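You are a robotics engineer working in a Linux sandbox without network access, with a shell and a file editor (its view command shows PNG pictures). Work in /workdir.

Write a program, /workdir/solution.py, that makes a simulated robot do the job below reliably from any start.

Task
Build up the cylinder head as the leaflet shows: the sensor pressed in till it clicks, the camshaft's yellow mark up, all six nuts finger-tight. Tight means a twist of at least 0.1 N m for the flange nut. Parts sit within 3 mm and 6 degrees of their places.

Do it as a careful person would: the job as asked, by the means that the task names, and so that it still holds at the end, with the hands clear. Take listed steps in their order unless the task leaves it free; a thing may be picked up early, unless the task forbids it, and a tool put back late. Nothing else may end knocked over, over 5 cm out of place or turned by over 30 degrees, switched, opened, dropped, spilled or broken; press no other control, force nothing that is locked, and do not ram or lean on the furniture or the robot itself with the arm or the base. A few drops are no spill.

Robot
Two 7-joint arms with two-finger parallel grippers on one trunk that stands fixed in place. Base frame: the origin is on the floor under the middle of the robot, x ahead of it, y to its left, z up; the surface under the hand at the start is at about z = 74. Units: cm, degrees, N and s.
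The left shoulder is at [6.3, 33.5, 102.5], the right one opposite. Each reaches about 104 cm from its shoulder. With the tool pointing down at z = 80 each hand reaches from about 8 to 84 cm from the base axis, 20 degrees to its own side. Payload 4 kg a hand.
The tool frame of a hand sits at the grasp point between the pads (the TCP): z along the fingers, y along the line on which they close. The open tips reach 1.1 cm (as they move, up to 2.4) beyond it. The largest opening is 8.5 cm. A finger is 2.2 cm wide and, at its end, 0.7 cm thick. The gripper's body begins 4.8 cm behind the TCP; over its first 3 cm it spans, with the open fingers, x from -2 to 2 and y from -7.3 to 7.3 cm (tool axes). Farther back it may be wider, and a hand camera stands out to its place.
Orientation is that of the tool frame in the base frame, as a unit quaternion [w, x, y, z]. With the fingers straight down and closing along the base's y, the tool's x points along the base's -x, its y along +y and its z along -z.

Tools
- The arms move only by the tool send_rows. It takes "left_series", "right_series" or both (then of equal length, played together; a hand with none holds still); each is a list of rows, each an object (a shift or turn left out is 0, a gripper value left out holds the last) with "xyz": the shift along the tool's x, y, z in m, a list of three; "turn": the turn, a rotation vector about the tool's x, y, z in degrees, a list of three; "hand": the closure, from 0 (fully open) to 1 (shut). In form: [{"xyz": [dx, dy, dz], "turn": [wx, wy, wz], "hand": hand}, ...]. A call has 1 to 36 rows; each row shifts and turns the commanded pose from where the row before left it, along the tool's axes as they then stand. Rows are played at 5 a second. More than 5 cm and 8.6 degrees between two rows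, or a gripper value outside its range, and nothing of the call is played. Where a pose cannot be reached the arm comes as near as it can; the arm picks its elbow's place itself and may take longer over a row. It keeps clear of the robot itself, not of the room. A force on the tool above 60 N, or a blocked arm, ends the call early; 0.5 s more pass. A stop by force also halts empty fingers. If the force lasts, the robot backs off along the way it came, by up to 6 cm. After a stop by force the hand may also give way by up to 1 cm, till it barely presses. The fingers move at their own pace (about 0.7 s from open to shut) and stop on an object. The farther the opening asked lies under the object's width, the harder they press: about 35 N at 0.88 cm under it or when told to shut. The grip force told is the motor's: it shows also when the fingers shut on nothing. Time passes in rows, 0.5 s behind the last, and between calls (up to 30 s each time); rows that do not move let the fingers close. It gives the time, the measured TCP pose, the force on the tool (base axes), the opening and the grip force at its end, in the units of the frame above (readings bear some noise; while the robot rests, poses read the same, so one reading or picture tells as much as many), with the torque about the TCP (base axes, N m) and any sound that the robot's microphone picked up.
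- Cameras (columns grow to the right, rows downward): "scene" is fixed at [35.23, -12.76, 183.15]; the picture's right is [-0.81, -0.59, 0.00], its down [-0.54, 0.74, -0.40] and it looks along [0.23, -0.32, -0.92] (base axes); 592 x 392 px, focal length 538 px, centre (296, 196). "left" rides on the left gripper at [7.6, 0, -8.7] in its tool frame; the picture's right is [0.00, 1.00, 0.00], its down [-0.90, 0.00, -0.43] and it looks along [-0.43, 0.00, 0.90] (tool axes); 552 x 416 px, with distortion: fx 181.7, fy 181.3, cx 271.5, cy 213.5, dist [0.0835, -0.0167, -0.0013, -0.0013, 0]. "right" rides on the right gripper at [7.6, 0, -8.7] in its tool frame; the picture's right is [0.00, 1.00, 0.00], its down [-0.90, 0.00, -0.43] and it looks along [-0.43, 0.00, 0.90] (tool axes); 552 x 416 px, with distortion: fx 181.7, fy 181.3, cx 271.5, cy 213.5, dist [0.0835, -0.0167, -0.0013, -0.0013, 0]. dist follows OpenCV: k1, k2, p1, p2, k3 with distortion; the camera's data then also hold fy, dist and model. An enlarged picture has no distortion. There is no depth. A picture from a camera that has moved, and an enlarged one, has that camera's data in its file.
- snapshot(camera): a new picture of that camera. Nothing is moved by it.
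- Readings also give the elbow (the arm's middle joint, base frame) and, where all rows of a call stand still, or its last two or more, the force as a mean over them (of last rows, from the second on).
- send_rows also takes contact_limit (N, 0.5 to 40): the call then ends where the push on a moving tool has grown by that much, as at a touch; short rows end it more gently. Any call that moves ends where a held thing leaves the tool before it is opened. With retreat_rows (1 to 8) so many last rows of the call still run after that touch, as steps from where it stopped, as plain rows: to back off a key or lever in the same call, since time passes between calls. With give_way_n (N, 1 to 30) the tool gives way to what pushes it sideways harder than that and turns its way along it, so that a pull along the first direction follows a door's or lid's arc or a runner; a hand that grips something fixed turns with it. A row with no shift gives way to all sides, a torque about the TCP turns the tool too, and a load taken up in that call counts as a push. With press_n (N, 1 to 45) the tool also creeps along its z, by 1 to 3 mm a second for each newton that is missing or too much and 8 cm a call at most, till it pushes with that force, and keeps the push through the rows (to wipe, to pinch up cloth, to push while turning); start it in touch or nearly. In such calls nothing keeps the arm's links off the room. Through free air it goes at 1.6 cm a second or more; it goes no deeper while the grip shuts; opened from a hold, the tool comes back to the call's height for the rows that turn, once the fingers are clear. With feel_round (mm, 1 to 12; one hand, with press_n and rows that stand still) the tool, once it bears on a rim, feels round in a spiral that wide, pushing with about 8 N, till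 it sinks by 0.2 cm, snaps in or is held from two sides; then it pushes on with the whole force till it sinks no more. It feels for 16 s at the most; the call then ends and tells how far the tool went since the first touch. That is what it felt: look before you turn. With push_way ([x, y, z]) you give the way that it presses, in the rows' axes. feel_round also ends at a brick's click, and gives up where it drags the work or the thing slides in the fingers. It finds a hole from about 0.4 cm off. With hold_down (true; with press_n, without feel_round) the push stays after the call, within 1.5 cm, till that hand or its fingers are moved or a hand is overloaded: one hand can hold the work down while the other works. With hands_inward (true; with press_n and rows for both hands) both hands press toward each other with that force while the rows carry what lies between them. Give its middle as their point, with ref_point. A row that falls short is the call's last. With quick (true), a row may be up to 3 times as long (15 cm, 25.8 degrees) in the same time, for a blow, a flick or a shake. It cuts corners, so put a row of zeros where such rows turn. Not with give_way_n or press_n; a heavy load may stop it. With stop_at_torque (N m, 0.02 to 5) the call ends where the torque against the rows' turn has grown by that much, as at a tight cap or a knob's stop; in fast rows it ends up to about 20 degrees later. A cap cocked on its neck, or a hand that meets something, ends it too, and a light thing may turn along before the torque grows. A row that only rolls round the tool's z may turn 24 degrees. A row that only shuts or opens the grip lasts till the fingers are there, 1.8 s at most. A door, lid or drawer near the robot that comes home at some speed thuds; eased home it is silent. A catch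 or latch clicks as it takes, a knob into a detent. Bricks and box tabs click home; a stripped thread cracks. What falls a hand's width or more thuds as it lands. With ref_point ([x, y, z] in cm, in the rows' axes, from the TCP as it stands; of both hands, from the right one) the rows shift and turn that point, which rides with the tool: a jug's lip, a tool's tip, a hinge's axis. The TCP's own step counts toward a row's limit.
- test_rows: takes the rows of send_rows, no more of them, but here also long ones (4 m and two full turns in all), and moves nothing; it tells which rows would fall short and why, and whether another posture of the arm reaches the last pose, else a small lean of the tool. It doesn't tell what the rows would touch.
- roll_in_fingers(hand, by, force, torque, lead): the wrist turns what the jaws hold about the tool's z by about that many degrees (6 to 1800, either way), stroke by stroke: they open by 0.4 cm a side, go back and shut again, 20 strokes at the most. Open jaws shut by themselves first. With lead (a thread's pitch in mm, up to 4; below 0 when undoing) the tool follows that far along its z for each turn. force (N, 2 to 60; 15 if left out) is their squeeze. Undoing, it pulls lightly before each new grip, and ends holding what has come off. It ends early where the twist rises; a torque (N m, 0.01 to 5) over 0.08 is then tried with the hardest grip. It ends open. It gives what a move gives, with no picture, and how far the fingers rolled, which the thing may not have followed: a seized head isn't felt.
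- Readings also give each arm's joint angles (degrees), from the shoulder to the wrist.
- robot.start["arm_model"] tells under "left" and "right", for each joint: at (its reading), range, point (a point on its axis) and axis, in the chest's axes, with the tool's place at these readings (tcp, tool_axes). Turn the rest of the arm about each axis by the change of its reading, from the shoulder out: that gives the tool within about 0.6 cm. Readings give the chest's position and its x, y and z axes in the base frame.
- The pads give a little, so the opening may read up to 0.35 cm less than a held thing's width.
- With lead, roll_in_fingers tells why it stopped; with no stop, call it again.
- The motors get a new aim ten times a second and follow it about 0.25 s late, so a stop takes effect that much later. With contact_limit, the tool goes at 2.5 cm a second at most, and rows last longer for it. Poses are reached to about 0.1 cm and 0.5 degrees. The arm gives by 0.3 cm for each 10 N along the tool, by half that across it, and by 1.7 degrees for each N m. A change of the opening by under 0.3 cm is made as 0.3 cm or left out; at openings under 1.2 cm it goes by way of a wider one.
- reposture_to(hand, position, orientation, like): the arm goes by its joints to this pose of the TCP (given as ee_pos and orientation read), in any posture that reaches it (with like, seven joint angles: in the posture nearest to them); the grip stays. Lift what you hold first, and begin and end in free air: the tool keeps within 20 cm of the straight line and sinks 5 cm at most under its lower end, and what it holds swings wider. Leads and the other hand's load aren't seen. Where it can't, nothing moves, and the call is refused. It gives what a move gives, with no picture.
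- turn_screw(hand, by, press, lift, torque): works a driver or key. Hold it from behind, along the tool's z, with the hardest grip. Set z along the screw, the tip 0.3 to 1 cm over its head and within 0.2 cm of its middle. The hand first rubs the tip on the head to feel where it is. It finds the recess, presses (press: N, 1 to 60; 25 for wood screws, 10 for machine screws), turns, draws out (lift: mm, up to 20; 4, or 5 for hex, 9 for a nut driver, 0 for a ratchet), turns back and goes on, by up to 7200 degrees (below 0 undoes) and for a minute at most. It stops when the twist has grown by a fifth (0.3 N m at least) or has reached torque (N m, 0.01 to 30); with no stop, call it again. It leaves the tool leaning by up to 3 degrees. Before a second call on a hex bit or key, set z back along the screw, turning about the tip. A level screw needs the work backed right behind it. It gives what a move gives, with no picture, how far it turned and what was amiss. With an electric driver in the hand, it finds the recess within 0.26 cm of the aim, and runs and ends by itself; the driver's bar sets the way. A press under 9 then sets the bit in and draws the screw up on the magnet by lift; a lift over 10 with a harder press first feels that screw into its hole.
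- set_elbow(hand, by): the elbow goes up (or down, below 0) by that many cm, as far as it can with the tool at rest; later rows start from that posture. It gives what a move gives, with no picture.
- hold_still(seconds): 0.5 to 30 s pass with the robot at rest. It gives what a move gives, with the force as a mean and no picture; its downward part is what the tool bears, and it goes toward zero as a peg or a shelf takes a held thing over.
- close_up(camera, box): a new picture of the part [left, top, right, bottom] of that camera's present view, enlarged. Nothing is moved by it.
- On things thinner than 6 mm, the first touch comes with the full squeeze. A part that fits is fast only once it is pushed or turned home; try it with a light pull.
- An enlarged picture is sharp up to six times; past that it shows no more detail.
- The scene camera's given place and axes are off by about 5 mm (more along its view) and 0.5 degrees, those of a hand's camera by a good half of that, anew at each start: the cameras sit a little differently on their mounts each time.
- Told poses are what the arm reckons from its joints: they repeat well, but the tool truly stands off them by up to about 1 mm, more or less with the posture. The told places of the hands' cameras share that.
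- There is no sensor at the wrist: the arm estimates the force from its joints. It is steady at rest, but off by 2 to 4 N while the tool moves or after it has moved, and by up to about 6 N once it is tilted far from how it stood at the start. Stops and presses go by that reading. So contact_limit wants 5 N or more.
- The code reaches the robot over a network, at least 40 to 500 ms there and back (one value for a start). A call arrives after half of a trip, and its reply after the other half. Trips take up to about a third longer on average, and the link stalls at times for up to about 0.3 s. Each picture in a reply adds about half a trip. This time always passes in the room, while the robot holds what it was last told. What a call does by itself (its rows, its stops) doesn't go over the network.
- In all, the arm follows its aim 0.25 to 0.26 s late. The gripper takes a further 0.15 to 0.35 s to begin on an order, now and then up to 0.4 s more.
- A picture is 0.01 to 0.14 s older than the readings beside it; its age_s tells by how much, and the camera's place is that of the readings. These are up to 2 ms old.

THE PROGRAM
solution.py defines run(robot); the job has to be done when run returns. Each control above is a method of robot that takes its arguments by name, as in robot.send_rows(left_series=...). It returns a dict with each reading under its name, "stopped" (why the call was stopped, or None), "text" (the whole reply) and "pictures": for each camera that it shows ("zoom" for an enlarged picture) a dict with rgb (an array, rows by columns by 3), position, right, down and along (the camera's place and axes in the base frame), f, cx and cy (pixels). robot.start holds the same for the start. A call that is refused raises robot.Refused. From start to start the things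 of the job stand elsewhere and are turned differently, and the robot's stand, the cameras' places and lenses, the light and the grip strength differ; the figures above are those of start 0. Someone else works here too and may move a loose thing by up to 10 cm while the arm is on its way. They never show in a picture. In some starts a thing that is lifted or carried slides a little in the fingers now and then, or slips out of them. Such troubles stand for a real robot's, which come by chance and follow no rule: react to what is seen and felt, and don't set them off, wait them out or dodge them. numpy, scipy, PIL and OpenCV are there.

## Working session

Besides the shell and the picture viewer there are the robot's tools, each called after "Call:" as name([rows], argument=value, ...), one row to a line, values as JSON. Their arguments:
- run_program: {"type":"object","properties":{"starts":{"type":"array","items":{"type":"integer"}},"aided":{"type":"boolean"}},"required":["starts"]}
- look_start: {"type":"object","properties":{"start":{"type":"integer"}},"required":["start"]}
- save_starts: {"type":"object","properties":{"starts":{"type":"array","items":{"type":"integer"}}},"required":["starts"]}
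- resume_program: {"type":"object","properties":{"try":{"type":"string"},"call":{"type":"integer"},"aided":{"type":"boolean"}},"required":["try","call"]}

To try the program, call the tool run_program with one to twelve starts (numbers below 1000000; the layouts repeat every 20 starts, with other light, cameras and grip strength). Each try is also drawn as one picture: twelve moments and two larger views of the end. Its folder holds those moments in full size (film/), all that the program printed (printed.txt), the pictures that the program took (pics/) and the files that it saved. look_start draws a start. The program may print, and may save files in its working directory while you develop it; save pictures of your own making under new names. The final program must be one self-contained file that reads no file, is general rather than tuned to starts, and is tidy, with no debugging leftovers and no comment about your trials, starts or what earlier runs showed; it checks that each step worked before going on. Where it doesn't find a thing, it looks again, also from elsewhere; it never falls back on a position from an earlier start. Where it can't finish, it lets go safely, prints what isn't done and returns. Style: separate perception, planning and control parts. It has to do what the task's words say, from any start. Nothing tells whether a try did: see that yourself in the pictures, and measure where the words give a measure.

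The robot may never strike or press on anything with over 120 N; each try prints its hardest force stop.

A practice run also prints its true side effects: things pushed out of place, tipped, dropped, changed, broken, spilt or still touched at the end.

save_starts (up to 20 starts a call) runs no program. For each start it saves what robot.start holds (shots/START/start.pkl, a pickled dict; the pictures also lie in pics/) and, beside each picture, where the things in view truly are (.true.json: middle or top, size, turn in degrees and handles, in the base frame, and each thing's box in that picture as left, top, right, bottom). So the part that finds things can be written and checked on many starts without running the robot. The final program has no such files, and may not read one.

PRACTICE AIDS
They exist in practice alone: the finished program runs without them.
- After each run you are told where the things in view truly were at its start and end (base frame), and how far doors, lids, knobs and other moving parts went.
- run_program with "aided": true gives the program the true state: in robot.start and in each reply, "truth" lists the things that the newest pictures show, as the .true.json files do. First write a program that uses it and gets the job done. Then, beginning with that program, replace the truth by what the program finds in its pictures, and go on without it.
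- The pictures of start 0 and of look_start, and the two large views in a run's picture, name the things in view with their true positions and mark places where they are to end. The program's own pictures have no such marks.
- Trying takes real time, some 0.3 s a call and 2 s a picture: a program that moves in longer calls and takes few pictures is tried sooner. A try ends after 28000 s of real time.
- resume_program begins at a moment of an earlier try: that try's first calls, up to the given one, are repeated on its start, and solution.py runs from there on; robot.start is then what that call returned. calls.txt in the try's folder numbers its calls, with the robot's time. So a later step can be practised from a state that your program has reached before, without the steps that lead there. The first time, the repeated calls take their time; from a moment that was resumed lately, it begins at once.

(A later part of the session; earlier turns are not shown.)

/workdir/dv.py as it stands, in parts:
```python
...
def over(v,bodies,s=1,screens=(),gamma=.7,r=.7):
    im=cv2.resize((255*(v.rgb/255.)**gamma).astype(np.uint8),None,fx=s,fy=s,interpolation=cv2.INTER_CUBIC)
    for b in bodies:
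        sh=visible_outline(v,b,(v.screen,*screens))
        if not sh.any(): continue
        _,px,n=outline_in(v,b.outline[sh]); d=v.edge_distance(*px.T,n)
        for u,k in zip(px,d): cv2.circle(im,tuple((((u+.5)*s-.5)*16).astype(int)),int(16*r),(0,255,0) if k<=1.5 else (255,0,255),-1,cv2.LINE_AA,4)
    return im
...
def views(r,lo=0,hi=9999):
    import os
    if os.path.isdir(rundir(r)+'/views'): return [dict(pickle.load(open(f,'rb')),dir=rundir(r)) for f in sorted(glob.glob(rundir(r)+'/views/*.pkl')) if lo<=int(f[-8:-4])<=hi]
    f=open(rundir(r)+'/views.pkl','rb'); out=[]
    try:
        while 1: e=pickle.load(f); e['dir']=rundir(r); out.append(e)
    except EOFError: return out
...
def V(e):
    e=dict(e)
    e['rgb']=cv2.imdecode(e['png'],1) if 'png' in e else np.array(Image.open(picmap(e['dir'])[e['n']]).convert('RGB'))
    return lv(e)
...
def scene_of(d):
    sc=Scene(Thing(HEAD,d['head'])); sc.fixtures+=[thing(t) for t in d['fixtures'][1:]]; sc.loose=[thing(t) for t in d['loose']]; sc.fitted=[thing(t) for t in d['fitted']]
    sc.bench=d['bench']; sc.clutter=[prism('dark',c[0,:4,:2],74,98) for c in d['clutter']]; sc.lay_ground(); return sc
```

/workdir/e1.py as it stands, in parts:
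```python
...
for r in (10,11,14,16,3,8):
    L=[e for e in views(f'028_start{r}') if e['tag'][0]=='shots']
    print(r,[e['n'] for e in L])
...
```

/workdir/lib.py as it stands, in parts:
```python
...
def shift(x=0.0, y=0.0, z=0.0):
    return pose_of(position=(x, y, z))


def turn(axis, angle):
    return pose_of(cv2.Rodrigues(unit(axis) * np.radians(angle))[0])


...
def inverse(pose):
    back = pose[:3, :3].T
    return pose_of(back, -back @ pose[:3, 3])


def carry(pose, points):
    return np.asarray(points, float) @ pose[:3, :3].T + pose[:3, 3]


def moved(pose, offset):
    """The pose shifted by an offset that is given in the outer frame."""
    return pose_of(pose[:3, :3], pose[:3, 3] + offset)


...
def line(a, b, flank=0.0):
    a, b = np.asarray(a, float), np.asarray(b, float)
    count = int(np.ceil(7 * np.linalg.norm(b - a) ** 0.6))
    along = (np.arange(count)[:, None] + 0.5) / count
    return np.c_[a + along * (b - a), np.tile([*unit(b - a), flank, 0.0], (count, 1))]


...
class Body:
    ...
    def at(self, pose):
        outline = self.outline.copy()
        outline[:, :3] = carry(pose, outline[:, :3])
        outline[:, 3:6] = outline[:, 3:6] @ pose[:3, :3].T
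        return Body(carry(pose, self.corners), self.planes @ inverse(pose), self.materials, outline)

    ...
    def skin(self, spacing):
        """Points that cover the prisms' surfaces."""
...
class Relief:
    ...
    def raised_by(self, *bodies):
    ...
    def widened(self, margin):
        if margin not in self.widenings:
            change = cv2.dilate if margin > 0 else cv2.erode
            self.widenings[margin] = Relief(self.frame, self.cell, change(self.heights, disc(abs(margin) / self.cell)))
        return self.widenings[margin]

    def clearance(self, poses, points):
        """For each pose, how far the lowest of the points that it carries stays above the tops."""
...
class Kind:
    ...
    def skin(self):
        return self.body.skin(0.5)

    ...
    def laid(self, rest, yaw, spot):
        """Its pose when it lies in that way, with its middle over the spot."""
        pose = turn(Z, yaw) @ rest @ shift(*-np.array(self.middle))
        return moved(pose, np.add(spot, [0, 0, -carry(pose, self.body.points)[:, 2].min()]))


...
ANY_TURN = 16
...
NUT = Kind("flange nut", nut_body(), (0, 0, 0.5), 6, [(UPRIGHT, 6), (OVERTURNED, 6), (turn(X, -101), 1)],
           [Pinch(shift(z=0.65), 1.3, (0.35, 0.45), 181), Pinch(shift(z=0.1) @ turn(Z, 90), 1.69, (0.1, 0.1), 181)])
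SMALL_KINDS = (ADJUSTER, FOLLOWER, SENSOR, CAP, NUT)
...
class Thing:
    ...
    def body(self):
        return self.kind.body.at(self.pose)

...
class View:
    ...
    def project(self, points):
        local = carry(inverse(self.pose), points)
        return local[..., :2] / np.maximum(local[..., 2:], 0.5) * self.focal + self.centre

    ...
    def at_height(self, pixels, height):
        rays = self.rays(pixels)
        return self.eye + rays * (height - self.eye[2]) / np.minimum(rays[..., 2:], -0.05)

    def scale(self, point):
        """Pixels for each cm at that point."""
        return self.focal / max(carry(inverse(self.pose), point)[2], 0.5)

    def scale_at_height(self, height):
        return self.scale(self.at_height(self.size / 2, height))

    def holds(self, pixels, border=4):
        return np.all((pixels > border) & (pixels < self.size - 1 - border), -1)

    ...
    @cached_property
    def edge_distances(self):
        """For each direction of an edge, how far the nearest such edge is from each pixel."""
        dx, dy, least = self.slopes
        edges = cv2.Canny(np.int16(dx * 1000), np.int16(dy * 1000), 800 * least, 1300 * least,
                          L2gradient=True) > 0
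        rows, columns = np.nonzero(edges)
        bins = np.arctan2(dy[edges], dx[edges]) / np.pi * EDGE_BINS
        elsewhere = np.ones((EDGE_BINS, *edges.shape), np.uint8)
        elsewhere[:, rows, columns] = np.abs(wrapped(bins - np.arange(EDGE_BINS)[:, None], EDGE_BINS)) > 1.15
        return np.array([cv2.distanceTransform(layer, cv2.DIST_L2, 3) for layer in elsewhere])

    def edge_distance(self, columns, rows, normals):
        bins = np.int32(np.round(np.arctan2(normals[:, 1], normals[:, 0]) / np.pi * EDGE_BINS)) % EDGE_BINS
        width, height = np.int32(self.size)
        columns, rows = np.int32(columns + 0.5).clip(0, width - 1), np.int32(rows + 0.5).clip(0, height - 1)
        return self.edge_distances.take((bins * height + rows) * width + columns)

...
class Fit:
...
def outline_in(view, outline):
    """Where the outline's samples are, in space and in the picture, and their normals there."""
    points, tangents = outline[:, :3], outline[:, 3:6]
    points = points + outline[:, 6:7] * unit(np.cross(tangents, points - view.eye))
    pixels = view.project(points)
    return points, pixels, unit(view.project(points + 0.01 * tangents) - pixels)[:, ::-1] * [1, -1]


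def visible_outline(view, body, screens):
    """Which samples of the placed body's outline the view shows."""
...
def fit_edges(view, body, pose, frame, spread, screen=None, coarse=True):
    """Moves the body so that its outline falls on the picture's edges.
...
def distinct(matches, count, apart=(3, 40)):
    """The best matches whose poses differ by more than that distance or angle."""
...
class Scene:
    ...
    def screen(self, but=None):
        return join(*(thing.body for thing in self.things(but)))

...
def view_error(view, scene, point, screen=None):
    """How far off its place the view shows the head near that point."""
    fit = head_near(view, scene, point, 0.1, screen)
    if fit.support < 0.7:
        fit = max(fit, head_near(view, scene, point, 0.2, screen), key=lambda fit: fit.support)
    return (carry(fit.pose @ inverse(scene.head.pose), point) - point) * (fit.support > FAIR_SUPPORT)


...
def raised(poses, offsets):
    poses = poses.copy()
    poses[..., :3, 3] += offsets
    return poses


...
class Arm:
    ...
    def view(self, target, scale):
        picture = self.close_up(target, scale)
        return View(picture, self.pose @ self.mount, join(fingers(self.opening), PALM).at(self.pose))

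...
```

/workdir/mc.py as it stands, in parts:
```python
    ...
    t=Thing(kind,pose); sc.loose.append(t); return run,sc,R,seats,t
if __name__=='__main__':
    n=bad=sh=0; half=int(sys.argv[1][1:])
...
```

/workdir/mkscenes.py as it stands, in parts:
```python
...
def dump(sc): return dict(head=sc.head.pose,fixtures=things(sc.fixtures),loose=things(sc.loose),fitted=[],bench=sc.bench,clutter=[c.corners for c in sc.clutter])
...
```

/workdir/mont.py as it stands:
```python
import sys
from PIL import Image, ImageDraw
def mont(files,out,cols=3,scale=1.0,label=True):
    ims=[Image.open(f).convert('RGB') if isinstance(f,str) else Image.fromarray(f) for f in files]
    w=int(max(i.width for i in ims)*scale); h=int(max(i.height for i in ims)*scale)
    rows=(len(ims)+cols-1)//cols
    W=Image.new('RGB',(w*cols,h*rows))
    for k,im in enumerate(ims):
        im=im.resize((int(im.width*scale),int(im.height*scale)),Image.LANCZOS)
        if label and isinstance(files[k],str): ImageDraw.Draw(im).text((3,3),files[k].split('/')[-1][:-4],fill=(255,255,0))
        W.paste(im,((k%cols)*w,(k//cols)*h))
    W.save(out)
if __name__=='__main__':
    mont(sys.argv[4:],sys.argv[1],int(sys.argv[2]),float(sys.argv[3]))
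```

View /workdir/v/m.png

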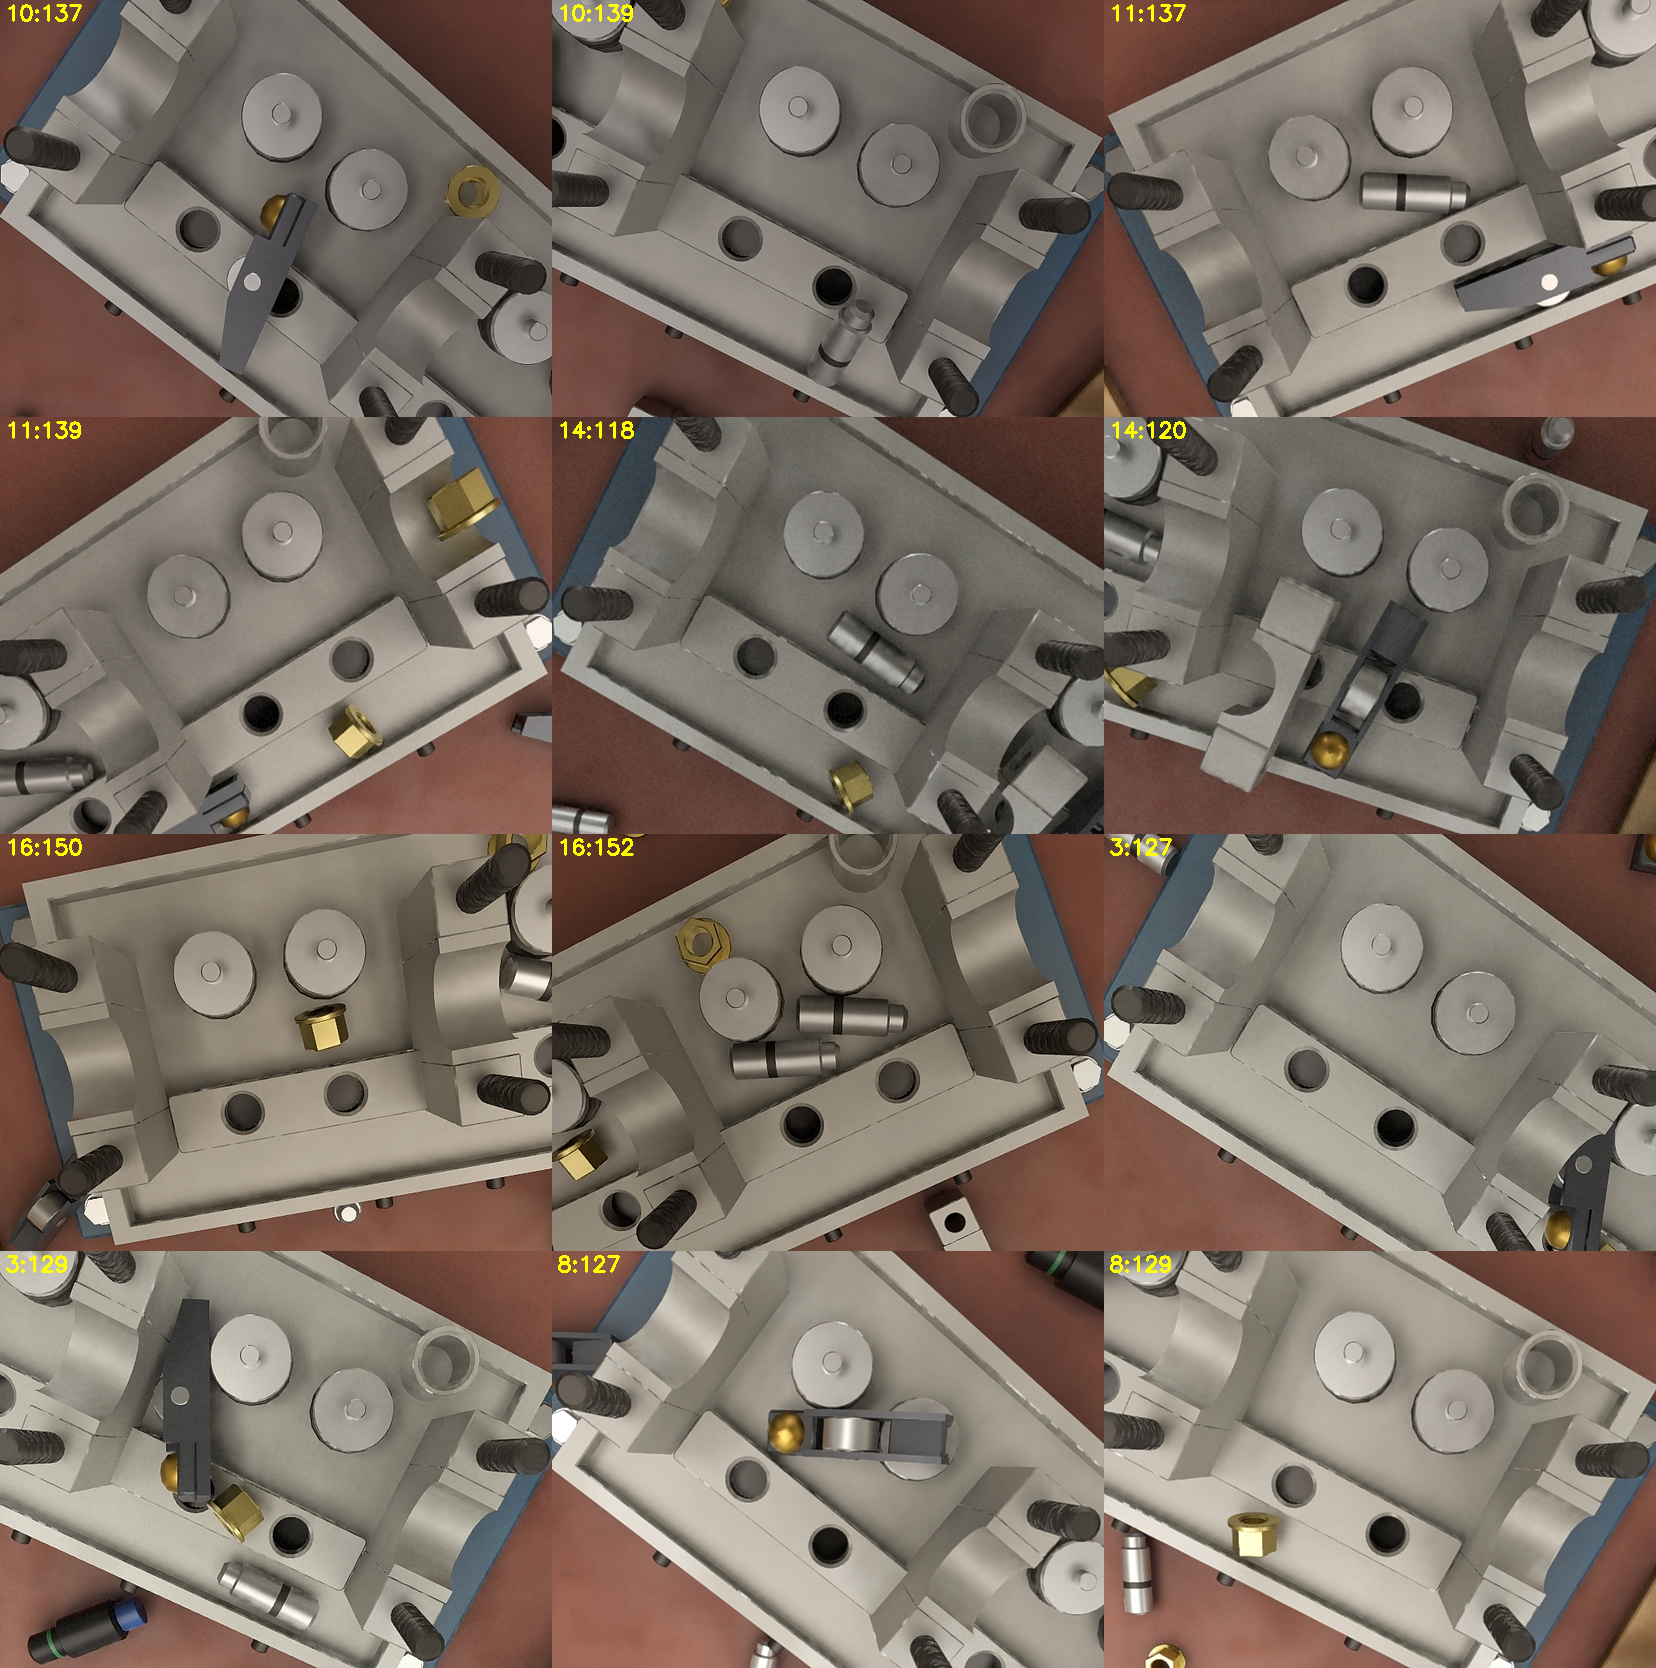

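```bash
cd /workdir; cat src/30_reach.py src/35_routes.py src/40_arm.py; sed -n 262,295p src/33_holds.py
```

```text
# ======================================================================================
# Planning: what the arms can reach
# ======================================================================================

class Reach:
    """An arm's posture for a pose of its tool, with the elbow straight above the shoulder's line."""

    MOST_BEND = 114
    SWIVEL = 25                 # how far the elbow may truly stand to either side
    MOST_MOMENT = 342           # kg cm, that the shoulder can lift

    def __init__(self, start, side):
        self.payload = 0.0
        chest = pose_of(np.array(start["chest axes"]).T, start["chest position"])
        model = start["arm_model"][side]
        joints, tcp = carry(chest, model["point"]), carry(chest, model["tcp"])
        self.sign = -np.sign(model["axis"][0][2])
        self.shoulder = np.array([*joints[0, :2], joints[1, 2]])
        self.upper, self.lower, self.tool = (
            np.linalg.norm(a - b) for a, b in ((joints[1], joints[3]), (joints[3], joints[5]), (joints[5], tcp)))
        self.longest = self.upper + self.lower - 0.5

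    def laden(self, mass):
        reach = copy(self)
        reach.payload = mass
        return reach

    def wrist(self, poses):
        return poses[..., :3, 3] - self.tool * poses[..., :3, 2]

    def swivel(self, pose, elbow):
        """By what angle the elbow stands aside from its highest place."""
        out = self.wrist(pose) - self.shoulder
        return angle_between(np.cross(out, Z), np.cross(out, elbow - self.shoulder))

    def off_body(self, points):
        """How far the points are from the upright plane between the two shoulders."""
        return np.hypot(points[..., 0] - self.shoulder[0], np.maximum(np.abs(points[..., 1]) - abs(self.shoulder[1]), 0))

    def posture(self, poses):
        """The wrist's distance (more, where the load is too heavy for it), the forearm's direction,
        the wrist's bend in the arm's plane and at worst, and the twist of the last joint."""
        wrist, fingers_way = self.wrist(poses), poses[..., :3, 2]
        distance = np.linalg.norm(wrist - self.shoulder, axis=-1)
        out = unit(wrist - self.shoulder)
        hinge = unit(np.cross(Z, out))
        along = np.clip((self.upper ** 2 - self.lower ** 2 + distance ** 2) / (2 * distance),
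                        -self.upper, self.upper)[..., None]
        elbow = self.shoulder + along * out + np.sqrt(self.upper ** 2 - along ** 2) * np.cross(out, hinge)
        forearm = unit(wrist - elbow)
        below = np.cross(hinge, forearm)
        dip = np.arctan2(np.sum(fingers_way * below, -1), np.sum(fingers_way * forearm, -1))
        raised = np.maximum(np.radians(20) - dip, 0)[..., None]
        bend_axis = np.cross(np.cos(raised) * forearm - np.sin(raised) * below, fingers_way)
        twist = np.arctan2(-np.sum(bend_axis * poses[..., :3, 0], -1), -np.sum(bend_axis * poses[..., :3, 1], -1))
        sideways = np.tan(np.radians(self.SWIVEL)) * np.linalg.norm(np.cross(forearm, out), axis=-1, keepdims=True) * hinge
        bend = np.maximum(*(angle_between(forearm + side, fingers_way) for side in both(sideways)))
        moment = sum(mass * np.linalg.norm((point - self.shoulder)[..., :2], axis=-1)
                     for mass, point in ((1.98, elbow), (1.99, wrist), (1 + self.payload, poses[..., :3, 3])))
        distance = np.maximum(distance, self.longest + (moment - self.MOST_MOMENT) / 3.2)
        return distance, forearm, np.degrees(dip), bend, np.degrees(twist)

    def twist(self, pose):
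        return self.posture(pose)[4]

    def strain(self, poses):
        """How awkward each pose is for the arm; infinite where it is out of reach."""
        distance, _, dip, bend, twist = self.posture(poses)
        strain = (np.maximum(distance - self.longest + 2, 0) / 4 + (twist / 170) ** 4
                  + np.maximum(25 - dip, 0) / 30 + np.maximum(bend - self.MOST_BEND + 8, 0) / 16)
        fine = (distance < self.longest) & (distance > 28) & (dip > 0) & (bend < self.MOST_BEND) & (np.abs(twist) < 148)
        fine &= np.minimum(self.off_body(poses[..., :3, 3]), self.off_body(self.wrist(poses))) > 16
        return np.where(fine, strain, np.inf)

    def leaned_in(self, pose):
        """The pose, leaned about its TCP as little as brings it within reach."""
        for _ in range(40):
            distance, forearm, _, bend, _ = self.posture(pose)
            excess = max(np.degrees((distance - self.longest) / self.tool), (bend - self.MOST_BEND) / 2)
            if excess < 0:
                break
            lean = turn(np.cross(pose[:3, 2], forearm), min(excess + 0.05, 5))
            pose = pose_of(lean[:3, :3] @ pose[:3, :3], pose[:3, 3])
        return pose

    def swing(self, start, goal, start_twist, count=32):
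        """Poses on the straight line from start to goal that keep the last joint in its range."""
        axis = np.cross(start[:3, 2], goal[:3, 2])
        lean, goal_twist = angle_between(start[:3, 2], goal[:3, 2]), self.twist(goal)
        start_twist += wrapped(self.twist(start) - start_twist)
        poses = []
        for part in np.linspace(0, 1, count + 1):
            pose = pose_of(turn(axis, lean * part)[:3, :3] @ start[:3, :3],
                           start[:3, 3] + part * (goal[:3, 3] - start[:3, 3]))
            pose = pose @ turn(Z, start_twist + part * (goal_twist - start_twist) - self.twist(pose))
            poses.append(pose)
        return np.array(poses)

    def parking(self):
        side = np.sign(self.shoulder[1])
        return pointing_down(self.shoulder + [14, 28 * side, 9], 63 * side)

    def viewpoint(self, target, height):
        """A pose from which the camera sees the target, from as nearly above as the arm reaches."""
        out = unit((target - self.shoulder) * [1, 1, 0])
        for back in np.arange(0, 80, 2.0):
            lean = 12 + np.degrees(np.arctan2(back, height)) / 2 + min(back, 12)
            tool = pointing_down((0, 0, 0), heading(out)) @ turn(Y, lean)
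            pose = moved(tool, target + height * Z - back * out - carry(tool, CAMERA_MOUNT[:3, 3]))
            if np.linalg.norm(self.wrist(pose) - self.shoulder) < self.longest - 1:
                break
        return pose, back


# ======================================================================================
# Planning: the ways between poses, and where to look from
# ======================================================================================

def arched(heights):
    """The lowest arch over the heights: it rises and falls but once, without dents."""
    index = np.arange(len(heights))
    first, last, here = index[:, None, None], index[:, None], index
    share = (here - first) / np.maximum(last - first, 1)
    chords = heights[first] * (1 - share) + heights[last] * share
    return np.where((first <= here) & (here <= last), chords, 0).max((0, 1))


def route(reach, relief, skin, start, goal, twist):
    """Three legs from start to goal: straight up, across above the tops, and straight down."""
    line = reach.swing(start, goal, twist)
    rises = np.zeros(len(line))
    for _ in range(4):
        poses = np.array([reach.leaned_in(pose) for pose in raised(line, rises[:, None] * Z)])
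        lack = 2.0 - relief.widened(1.6).clearance(poses, skin)
        if lack.max() < 0.3:
            break
        rises = arched(rises + np.maximum(lack, 0))
    return [start, poses[0]], poses, [poses[-1], reach.leaned_in(goal)]


def paced(poses, stride=4.7, sweep=8.2):
    """Poses along the same way, a row apart, with a gentle start and end."""
    steps = np.array([step_between(a, b) for a, b in zip(poses, poses[1:])])
    lengths = np.maximum(np.linalg.norm(steps[:, :3], axis=1) / stride,
                         np.linalg.norm(steps[:, 3:], axis=1) / sweep) + 1e-9
    marks = np.r_[0, np.cumsum(lengths)]
    speeds = np.ones(int(np.ceil(marks[-1] + 1)) if marks[-1] > 0.5 else 1)
    speeds[[0, -1]] = 0.5
    result = []
    for mark in np.cumsum(speeds) / speeds.sum() * marks[-1]:
        index = min(np.searchsorted(marks, mark, "right") - 1, len(steps) - 1)
        result.append(poses[index] @ nudge(steps[index] * (mark - marks[index]) / lengths[index]))
    return result


def lookout(reach, scene, thing, near, shunned=()):
    """The tool's pose, not far from `near`, from which the camera best sees the thing; or None."""
    target, nearest = thing.middle, 17 + 1.1 * thing.kind.radius
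    slopes = [(0, 0), *((slant, yaw) for slant in (18, 30, 48) for yaw in range(0, 360, 30))]
    sights = np.array([turn(Z, yaw) @ turn(Y, 180 - slant) for slant, yaw in slopes])
    points = thing.skin[np.linspace(0, len(thing.kind.skin) - 1, 30, dtype=int)]
    screen, costs, poses = scene.screen(but=thing), [], []
    for sight, (slant, _) in zip(sights, slopes):
        enter, leave = screen.crossings(points, unit(target - nearest * sight[:3, 2] - points), 0.1)
        hidden = np.mean(np.any((leave > enter) & (enter > 0), 1))
        again = sum(angle_between(sight[:3, 2], target - eye) < 25 for eye in shunned)
        for further in (0, 8, 20):
            for roll in range(0, 360, 30):
                poses.append(moved(sight, target) @ turn(Z, roll) @ shift(z=-nearest - further)
                             @ turn(Y, 15) @ shift(*-CAMERA_MOUNT[:3, 3]))
                costs.append(5 * hidden + ((slant - 26) / 30) ** 2 + further / 12 + 2 * again)
    poses = np.array(poses)
    costs += reach.strain(poses) + np.linalg.norm(poses[:, :3, 3] - near[:3, 3], axis=1) / 40
    costs += (3 - np.einsum("nij,ij->n", poses[:, :3, :3], near[:3, :3])) / 5
    order = np.argsort(costs)[:min(200, np.isfinite(costs).sum())]
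    clear = scene.relief().widened(1.6).clearance(poses[order], GRIPPER_SKIN) > 1.5
    return poses[order[clear][0]] if clear.any() else None


# ======================================================================================
# Control: the arms
# ======================================================================================

TOUCH = 6.0                 # the force that counts as a touch


class Trouble(Exception):
    """A step did not go as planned."""


def closure(opening):
    return float(np.clip(1 - opening / FULL_OPENING, 0, 1))


class Arm:
    """One arm with its gripper and its camera."""

    MOST_ROWS = 36

    def __init__(self, robot, side):
        self.robot, self.side = robot, side
        self.load = None        # the part that it holds, posed in the tool's frame
        self.sounds = []
        self.bare_reach = Reach(robot.start, side)
        self.offset = np.zeros(3)       # how far the tool truly stands off its readings
        self.note(robot.start)
        self.lens = robot.start["pictures"][side]
        self.told_mount = self.mount = inverse(self.pose) @ camera_pose(self.lens)

    @property
    def reach(self):
        return self.bare_reach.laden(self.load.kind.mass if self.load else 0.0)

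    def note(self, reply):
        """Takes over the readings of a reply."""
        self.reply = reply
        w, x, y, z = self.read("orientation")
        self.pose = pose_of(Rotation.from_quat([x, y, z, w]).as_matrix(), self.offset + self.read("ee_pos"))
        self.opening = float(np.clip(self.read("width"), 0, FULL_OPENING))
        self.twist = self.reach.sign * self.read("joint angles")[6]
        self.sounds += [reply["heard"]] if reply.get("heard") else []
        if self.opening < 0.5:
            self.load = None

    def read(self, name):
        return self.reply[f"{self.side}_{name}"]

    def call(self, control, **arguments):
        """Works one of the robot's controls. It tells why that was cut short or refused, or None."""
        try:
            self.note(control(**arguments))
        except self.robot.Refused as refusal:
            return str(refusal)
        return self.reply["stopped"]

    def send(self, rows, **options):
        return self.call(self.robot.send_rows, **{f"{self.side}_series": rows}, **options)

    def follow(self, poses, opening=None, **options):
        """Takes the tool through the poses, one row for each. It tells why it stopped, or None."""
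        steps = [step_between(a, b) for a, b in zip([self.pose, *poses], poses)]
        rows = [{"xyz": (step[:3] / 100).tolist(), "turn": step[3:].tolist()} for step in steps] + [{}]
        if opening is not None:
            rows[0]["hand"] = closure(opening)
        for first in range(0, len(rows), self.MOST_ROWS):
            stop = self.send(rows[first:first + self.MOST_ROWS], **options)
            if stop:
                return stop
        return None

    def move(self, *poses):
        return self.follow(paced([self.pose, *map(self.reach.leaned_in, poses)]))

    def feel(self, *poses, stride=0.5):
        """Moves slowly through the poses until the tool touches something."""
        self.follow(paced([self.pose, *map(self.reach.leaned_in, poses)], stride, 2.0), contact_limit=TOUCH)

    def push_down(self, force, **options):
        """Presses straight down on what the tool touches."""
        self.send([{}] * 8, press_n=force, push_way=(-self.pose[2, :3]).tolist(), **options)

    def roll(self, by, lead, torque):
        """Turns what lies between the fingers, stroke by stroke. It tells why that stopped, or None."""
        return self.call(self.robot.roll_in_fingers, hand=self.side, by=by, lead=lead, torque=torque)

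    def raise_elbow(self):
        """Brings the elbow back up where it has wandered far to one side."""
        if self.reach.swivel(self.pose, self.read("elbow")) > self.reach.SWIVEL + 5:
            self.call(self.robot.set_elbow, hand=self.side, by=25)

    @property
    def winding(self):
        """How far the upper arm is turned about itself."""
        return abs(self.read("joint angles")[2])

    def unwind(self):
        """Turns the first and the third joint back against each other, which an upright upper arm allows."""
        reach, angles = self.reach, self.read("joint angles")
        first = -reach.sign * heading(reach.wrist(self.pose) - reach.shoulder)
        self.call(self.robot.reposture_to, hand=self.side, position=self.read("ee_pos"),
                  orientation=self.read("orientation"), like=[first, 0, 0, angles[3], 0, angles[5], 0])

    def grip(self, opening):
        self.send([{"hand": closure(opening)}])

    def close_up(self, target, scale):
        """A picture of the target with about so many pixels for each cm, as far as the camera can."""
        lens, size = self.lens, np.array(self.lens["rgb"].shape[1::-1])
        local = carry(inverse(self.pose @ self.mount), target)
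        local[2] = max(local[2], 0.5 * np.linalg.norm(local))
        matrix = np.array([[lens["f"], 0, lens["cx"]], [0, lens["fy"], lens["cy"]], [0, 0, 1]])
        pixel = cv2.projectPoints(local[None], np.zeros(3), np.zeros(3), matrix, np.array(lens["dist"]))[0].ravel()
        half = size / 2 / np.clip(scale * local[2] / lens["f"], 1.15, 6)
        pixel = np.clip(pixel, half, size - half)
        box = [int(value) for value in (*(pixel - half), *(pixel + half))]
        picture = self.robot.close_up(camera=self.side, box=box)["pictures"]["zoom"]
        self.pose = moved(camera_pose(picture) @ inverse(self.told_mount), self.offset)
        return picture

    def view(self, target, scale):
        picture = self.close_up(target, scale)
        return View(picture, self.pose @ self.mount, join(fingers(self.opening), PALM).at(self.pose))

    def correct(self, view, error):
        """Takes into account that the arm's last view shows all things that far off their places."""
        self.offset -= error
        self.pose, view.pose, view.screen = moved(self.pose, -error), moved(view.pose, -error), view.screen.at(shift(*-error))

    def calibrate(self):
        """Finds out how the camera sits on the tool, from the open fingers."""
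        if self.mount is self.told_mount:
            mount = true_mount(self.close_up(carry(self.pose, -0.5 * Z), 33), self.told_mount)
            self.mount = self.mount if mount is None else mount
    def shove(self, thing):
        """How to push a part that cannot be taken to where it can; None if there is no way."""
        kind, offsets, axes = thing.kind, thing.skin - thing.middle, pose_of(self.scene.head.pose[:3, :3])
        near, options = self.scene.relief_around(kind, thing.pose), [(np.inf, None)]
        tools = np.array([axes @ turn(Z, bearing) @ turn(Y, 180 - lean) @ turn(Z, roll) @ shift(z=-fingertip(0))
                          for lean in (0, 6, 12, 20, 30, 45) for bearing in np.arange(0, 360, 22.5 if lean else 360)
                          for roll in np.arange(0, 360, 22.5)])
        tips = finger_rooms(0.0, 0.0)[1][0] @ tools[:, :3, :3].transpose(0, 2, 1) + tools[:, None, :3, 3]
        lifts = offsets[:, 2].min() + 0.3 - tips[..., 2].min(1)
        low = tips[..., 2] + lifts[:, None] < offsets[:, 2].max() + 0.2
        for way, length in product(carry(axes, lifted(polygon(16, 1.0), 0, 2)), (2.5, 5.0, 9.0, 13.0)):
            steps, across = np.outer(np.linspace(0, 1, 2 + int(length)), length * way), np.cross(Z, way)
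            landing = Thing(kind, moved(thing.pose, steps[-1]))
            gaps = near.widened(-0.2).clearance(raised(np.array([thing.pose] * len(steps)), steps), kind.skin)
            if gaps[1:].min() < -0.15 or self.scene.inland(landing.middle) < 3:
                continue
            landing.pose = moved(landing.pose, -gaps[-1] * Z)
            for margin, aside in product(HAND_SKINS, (0, -0.9, 0.9)):
                cost = self.taking_cost(landing) + 0.2 * length + 2 * abs(aside) + 1 / margin
                if cost < min(options, key=cost_of)[0]:
                    behind = (np.where(low, tips @ way, -np.inf).max(1) + 0.4
                              - (offsets @ way)[np.abs(offsets @ across - aside) < 1.8].min())
                    starts = raised(tools, thing.middle + aside * across + np.outer(lifts, Z) - np.outer(behind, way))
                    along = np.array([raised(starts, step) for step in (*steps[::2], steps[-1] + 0.4 * way)])
                    options += [(cost + costs.max(0).min(), Shove(side, thing, starts[costs.max(0).argmin()], (length + 0.4) * way))
                                for side, costs in self.rate(along, 0.0, thing, margin=margin)[0].items()]
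        return min(options, key=cost_of)[1]

    def haul(self, shaft, width=2.4):
        """How to swing the camshaft, held by one end, over the bench to where it can be lifted; or None."""
        near, options = self.scene.relief_around(CAMSHAFT, shaft.pose), [(np.inf, None)]
        for (held, other_end), angle in product(((-10.5, 11.0), (10.5, -13.6)), np.outer((5, 8, 12, 18, 26), (1, -1)).flat):
            pivot = shift(*carry(shaft.pose, other_end * X))
            motions = np.array([pivot @ turn(Z, part * angle) @ inverse(pivot) for part in np.linspace(0, 1, 5)])
```

```bash
cd /workdir; export OMP_NUM_THREADS=1 OPENBLAS_NUM_THREADS=1; cat ed.py; cat > e2.py <<'E'
from dv import *
cv2.setNumThreads(1)
def without(view, body):
    pixels = outline_in(view, body.outline[visible_outline(view, body, ())])
    points, px, normals = pixels
    mask=np.zeros(view.size[::-1],np.uint8)
    sc=view.scale_at_height(81)
    for p,n in zip(px,normals):
        t=n[::-1]*[1,-1]*0.25*sc
        cv2.line(mask,np.int32(p-t+.5),np.int32(p+t+.5),1,int(0.16*sc))
    v=copy(view); v.__dict__.pop('edge_distances',None)
    dx,dy,least=view.slopes
    v.__dict__['slopes']=(dx*(1-mask),dy*(1-mask),least)
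    return v
def fallen_in(view, scene, kind, dbg=False):
    known=scene.screen(); stray=without(view,known)
    relief=scene.ground.raised_by(*(t.body for t in scene.fitted)).widened(-0.15)
    spots=carry(scene.head.pose,np.mgrid[-12:12.1:0.25,-5.5:5.6:0.25,7:8].reshape(3,-1).T)
    spots=spots[view.holds(view.project(spots),15)]
    centre=spots.mean(0); matches=[]; slack=0.1*view.scale(centre)
    for rest,like in kind.rests:
      for yaw,pitch in product(range(0,360//like,12),(0,-25,25) if kind is not NUT and like<ANY_TURN else (0,)):
        long=np.argmax(np.ptp(carry(rest,kind.skin),axis=0)[:2])
        pose=kind.laid(turn((Y,X)[long],pitch)@rest,yaw,centre); body=kind.body.at(pose)
        shown=np.flatnonzero(visible_outline(view,body,())); 
        points,_,normals=outline_in(view,body.outline[shown[::1+len(shown)//70]])
        poses=raised(np.tile(pose,(len(spots),1,1)),spots-centre)
        poses[:,2,3]-=relief.clearance(poses,kind.skin[::2])
        px=view.project(points+(poses[:,None,:3,3]-pose[:3,3]))
        d=stray.edge_distance(px[...,0],px[...,1],normals)
        merit=(np.mean(1/(1+(d/slack)**2),1)-0.2)*len(shown)**.5
        matches.append((merit.max(),poses[merit.argmax()]))
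    out=[]
    for m,pose in distinct(matches,10,(0.6,20)):
        fit=Fit(pose)
        for k in (1,.5):
            fit=fit_edges(view,kind.body,fit.pose,shift(*carry(fit.pose,kind.middle)),k*np.array((.15,.15,.3,10,10,6)),known)
        f2=fit_edges(stray,kind.body,fit.pose,fit.pose,[1e-4]*6,known,False)
        out.append((Thing(kind,fit.pose,f2.support,f2.samples),fit.support,relief.clearance([fit.pose],kind.skin)[0]))
    return sorted(out,key=lambda o:-o[0].evidence),stray
if __name__=='__main__':
  ims=[]; res={}
  for r in sys.argv[1:]:
    L=[e for e in views(f'028_start{r}') if e['tag'][0]=='shots']
    for e in L[-2:]:
        v=V(e); sc=scene_of(e['scene']); sc.fitted=[]; sc.loose=[]
        err=view_error(v,sc,v.at_height(v.size/2,81)); v.pose=moved(v.pose,-err); v.screen=v.screen.at(shift(*-err)); B=[]
        for k in SMALL_KINDS:
            t0=time.time(); o,st=fallen_in(v,sc,k); t,s,g=o[0]
            print(r,e['n'],k.name[-6:],carry(inverse(sc.head.pose),t.middle).round(2),'up',t.pose[2,:3].round(2),f'stray {t.support:.2f} all {s:.2f} n {t.samples} ev {t.evidence:.0f} gap {g:.2f} t {time.time()-t0:.1f}','***' if t.support>.42 else '')
            if t.support>.42: B.append(t.body); res[r,e['n'],k.name]=t.pose
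        im=over(v,B,1,r=.8,gamma=.8); im[st.edge_distances.min(0)==0]=(0,0,255); ims.append(im)
  while len(ims)%3: ims.append(ims[0]*0)
  Image.fromarray(np.vstack([np.hstack(ims[i:i+3]) for i in range(0,len(ims),3)])).save(f'v/m{sys.argv[1]}.png'); pickle.dump(res,open(f'v/in{sys.argv[1]}.pkl','wb'))
E
(python e2.py 10 11 14 > v/o1.txt 2>&1 &  python e2.py 16 3 8 > v/o2.txt 2>&1; wait); cat v/o1.txt v/o2.txt | cut -c1-150 | head -70
```

```text
def sub(f,a,b):
    f='/workdir/src/'+f if '/' not in f else f
    s=open(f).read(); assert s.count(a)==1,(f,a,s.count(a)); open(f,'w').write(s.replace(a,b))
def cut(f,a,b,new):
    f='/workdir/src/'+f if '/' not in f else f
    s=open(f).read(); i=s.index(a); j=s.index(b,i+1) if b else len(s); open(f,'w').write(s[:i]+new+s[j:])
10 137 juster [-5.19 -0.14  7.86] up [0.01 0.04 1.  ] stray 0.50 all 0.50 n 105 ev 15 gap 0.04 t 0.7 ***
10 137 llower [-4.41 -2.07  8.07] up [-1.    0.05  0.02] stray 0.77 all 0.85 n 154 ev 64 gap 0.14 t 2.9 ***
10 137 sensor [ 1.35 -3.02 14.28] up [-0.8  -0.15 -0.57] stray 0.00 all 0.00 n 0 ev -0 gap 0.02 t 0.8 
10 137 ng cap [-2.81 -1.56  8.63] up [-0.91  0.42  0.05] stray 0.53 all 0.56 n 198 ev 36 gap -0.34 t 1.5 ***
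10 137 ge nut [-0.69  4.26  6.93] up [ 0.18 -0.02 -0.98] stray 0.75 all 0.81 n 76 ev 30 gap 0.02 t 0.4 ***
10 139 juster [ 8.05 -3.76  7.42] up [-0.85 -0.04  0.52] stray 0.63 all 0.76 n 142 ev 40 gap -0.13 t 0.7 ***
10 139 llower [-0.1   3.66 15.12] up [0.04 0.07 1.  ] stray 0.44 all 0.42 n 55 ev 5 gap 0.10 t 2.6 ***
10 139 sensor [-1.87 -2.58 13.3 ] up [-0.95  0.04 -0.3 ] stray 0.39 all 0.57 n 46 ev 2 gap -1.07 t 0.7 
10 139 ng cap [ 0.59  3.89 14.5 ] up [ 0.25  0.16 -0.96] stray 0.39 all 0.40 n 67 ev 3 gap -0.55 t 1.3 
10 139 ge nut [ 8.16 -3.94  7.09] up [ 0.35 -0.92 -0.15] stray 0.60 all 0.65 n 142 ev 35 gap -0.19 t 0.4 ***
11 137 juster [-4.37 -0.04  6.79] up [-1.   -0.01  0.03] stray 0.83 all 0.81 n 127 ev 62 gap -0.05 t 0.7 ***
11 137 llower [-1.26 -4.21  6.93] up [ 1.   -0.09  0.01] stray 0.78 all 0.81 n 109 ev 47 gap -0.25 t 2.6 ***
11 137 sensor [-0.44  3.49 14.52] up [-0.86 -0.13  0.5 ] stray 0.35 all 0.47 n 34 ev 0 gap 0.00 t 0.8 
11 137 ng cap [-4.4   0.01  8.2 ] up [-0.87  0.49 -0.03] stray 0.61 all 0.58 n 196 ev 50 gap -0.40 t 1.4 ***
11 137 ge nut [-3.86 -0.17  6.76] up [-0.04 -1.   -0.04] stray 0.81 all 0.79 n 148 ev 68 gap -0.27 t 0.4 ***
11 139 juster [-4.06 -0.03  7.43] up [-1.    0.07  0.05] stray 0.53 all 0.55 n 124 ev 23 gap 0.56 t 0.7 ***
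11 139 llower [-4.49  0.49  9.24] up [ 0.15 -0.17 -0.97] stray 0.61 all 0.63 n 84 ev 22 gap -0.05 t 2.6 ***
11 139 sensor [ 4.19 -4.1   7.54] up [-1.    0.01  0.  ] stray 0.36 all 0.43 n 171 ev 2 gap 0.33 t 0.8 
11 139 ng cap [ 3.23 -4.09  7.2 ] up [ 0.19 -0.05 -0.98] stray 0.44 all 0.56 n 153 ev 14 gap -3.85 t 1.4 ***
11 139 ge nut [ 5.92 -4.45  6.84] up [-0.05 -0.98 -0.21] stray 0.81 all 0.83 n 108 ev 49 gap -0.12 t 0.4 ***
14 118 juster [-3.6  -0.06  7.09] up [-1.   -0.05  0.08] stray 0.71 all 0.72 n 128 ev 46 gap 0.17 t 0.7 ***
14 118 llower [ 5.49 -1.29  9.07] up [ 0.04 -0.51  0.86] stray 0.44 all 0.44 n 18 ev 2 gap -0.25 t 2.6 ***
14 118 sensor [ 4.04 -0.77  8.2 ] up [-0.86  0.37 -0.36] stray 0.58 all 0.67 n 84 ev 20 gap -0.05 t 0.8 ***
14 118 ng cap [ 5.19 -0.75  8.94] up [-0.81 -0.59  0.04] stray 0.62 all 0.68 n 79 ev 21 gap -0.93 t 1.3 ***
14 118 ge nut [-1.9  -4.38  6.87] up [ 0.   -1.   -0.09] stray 0.74 all 0.75 n 156 ev 61 gap -0.14 t 0.4 ***
14 120 juster [ 5.23 -4.36  7.92] up [-0.09  0.15  0.98] stray 0.71 all 0.71 n 105 ev 38 gap 0.04 t 0.8 ***
14 120 llower [ 5.64 -2.28  8.03] up [ 0.01 -0.09  1.  ] stray 0.72 all 0.81 n 254 ev 95 gap 0.09 t 3.0 ***
14 120 sensor [-2.54  1.5   8.49] up [-1.   -0.01 -0.02] stray 0.59 all 0.68 n 76 ev 18 gap -0.36 t 0.9 ***
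14 120 ng cap [ 2.74 -2.99  7.95] up [-1.   -0.01 -0.07] stray 0.78 all 0.85 n 157 ev 67 gap -0.20 t 1.5 ***
14 120 ge nut [ 5.71 -2.98  8.19] up [ 0.04 -1.   -0.05] stray 0.64 all 0.72 n 165 ev 48 gap 0.17 t 0.5 ***
16 150 juster [-11.95  -3.44  13.5 ] up [-0.65  0.2   0.73] stray 0.57 all 0.59 n 121 ev 27 gap 0.20 t 0.8 ***
16 150 llower [ 0.46  4.06 14.5 ] up [-0.25 -0.54 -0.81] stray 0.47 all 0.76 n 32 ev 4 gap 0.48 t 3.0 ***
16 150 sensor [-11.63  -4.02  15.28] up [-0.82 -0.09 -0.57] stray 0.27 all 0.41 n 49 ev -4 gap -0.95 t 0.9 
16 150 ng cap [ 2.02  2.94 11.74] up [-0.86 -0.44  0.28] stray 0.44 all 0.62 n 72 ev 7 gap 0.54 t 1.5 ***
16 150 ge nut [-3.86 -0.19  7.03] up [ 0.   -1.    0.03] stray 0.72 all 0.72 n 138 ev 52 gap -0.03 t 0.5 ***
16 152 juster [6.43 0.34 6.81] up [-1. -0.  0.] stray 0.90 all 0.87 n 126 ev 69 gap 0.01 t 0.8 ***
16 152 llower [ 4.1  -0.26  7.62] up [ 0.06 -0.21 -0.98] stray 0.53 all 0.53 n 180 ev 32 gap 0.32 t 2.9 ***
16 152 sensor [3.73 1.76 8.95] up [-1.    0.02  0.02] stray 0.38 all 0.39 n 170 ev 5 gap -0.40 t 0.8 
16 152 ng cap [-3.32  1.73 11.07] up [-0.69  0.72 -0.01] stray 0.48 all 0.81 n 27 ev 4 gap -1.43 t 1.5 ***
16 152 ge nut [-3.63  0.    7.4 ] up [-0.06 -0.99 -0.1 ] stray 0.84 all 0.85 n 132 ev 65 gap 0.39 t 0.4 ***
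3 127 juster [ 0.5  -3.   15.32] up [-0.91  0.    0.42] stray 0.47 all 0.00 n 15 ev 2 gap 0.00 t 0.6 ***
3 127 llower [ 1.23 -3.25 14.39] up [-0.07  0.51 -0.86] stray 0.54 all 0.58 n 26 ev 5 gap 0.29 t 2.6 ***
3 127 sensor [ 0.82 -3.92 15.92] up [-0.85 -0.1   0.51] stray 0.41 all 0.48 n 22 ev 1 gap -0.18 t 0.8 
3 127 ng cap [ 1.5  -3.68 15.42] up [-0.97  0.23 -0.1 ] stray 0.50 all 0.49 n 36 ev 5 gap -0.28 t 1.4 ***
3 127 ge nut [ 0.07 -2.26 14.85] up [ 0.12 -0.93 -0.36] stray 0.50 all 0.58 n 32 ev 5 gap -0.02 t 0.3 ***
3 129 juster [ 7.24 -4.33  7.15] up [-1.   -0.   -0.03] stray 0.75 all 0.74 n 142 ev 57 gap 0.31 t 0.8 ***
3 129 llower [ 6.31 -4.19  8.27] up [ 0.23 -0.51  0.83] stray 0.64 all 0.64 n 285 ev 81 gap -0.18 t 2.7 ***
3 129 sensor [-0.42  3.3  14.81] up [-0.53 -0.12  0.84] stray 0.39 all 0.51 n 36 ev 1 gap -1.94 t 0.8 
3 129 ng cap [ 1.85  1.09 14.36] up [-0.93  0.38 -0.03] stray 0.47 all 0.50 n 104 ev 13 gap 0.03 t 1.3 ***
3 129 ge nut [ 6.79 -4.41  6.89] up [ 0.27 -0.94 -0.21] stray 0.72 all 0.71 n 164 ev 61 gap -0.11 t 0.4 ***
8 127 juster [-6.84 -0.23  8.03] up [0.05 0.1  0.99] stray 0.65 all 0.66 n 104 ev 32 gap 0.18 t 0.8 ***
8 127 llower [-5.25  0.95  8.13] up [-0.    0.48  0.88] stray 0.82 all 0.87 n 271 ev 127 gap -0.01 t 2.8 ***
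8 127 sensor [-12.08  -3.92  14.11] up [-0.9   0.13 -0.42] stray 0.50 all 0.50 n 30 ev 5 gap 0.06 t 0.8 ***
8 127 ng cap [-11.84  -4.01  16.09] up [-0.23  0.66 -0.71] stray 0.52 all 0.55 n 52 ev 9 gap -0.99 t 1.4 ***
8 127 ge nut [-5.97  0.65  8.73] up [ 0.12 -0.99 -0.08] stray 0.74 all 0.80 n 164 ev 65 gap 1.72 t 0.4 ***
8 129 juster [ 3.27 -4.29  7.69] up [-0.07  0.04  1.  ] stray 0.46 all 0.46 n 93 ev 10 gap -0.15 t 0.6 ***
8 129 llower [ 0.32  3.76 14.91] up [ 0.24 -0.04  0.97] stray 0.42 all 0.43 n 52 ev 4 gap -0.09 t 2.6 ***
8 129 sensor [-0.23  2.93 15.15] up [-0.76  0.23 -0.61] stray 0.56 all 0.50 n 18 ev 4 gap 0.19 t 0.7 ***
8 129 ng cap [-3.61  0.65 12.18] up [ 0.12 -0.06 -0.99] stray 0.52 all 0.61 n 25 ev 4 gap -0.21 t 1.3 ***
8 129 ge nut [ 2.99 -4.31  6.92] up [ 0.02 -0.98 -0.22] stray 0.80 all 0.80 n 115 ev 52 gap -0.03 t 0.4 ***
```

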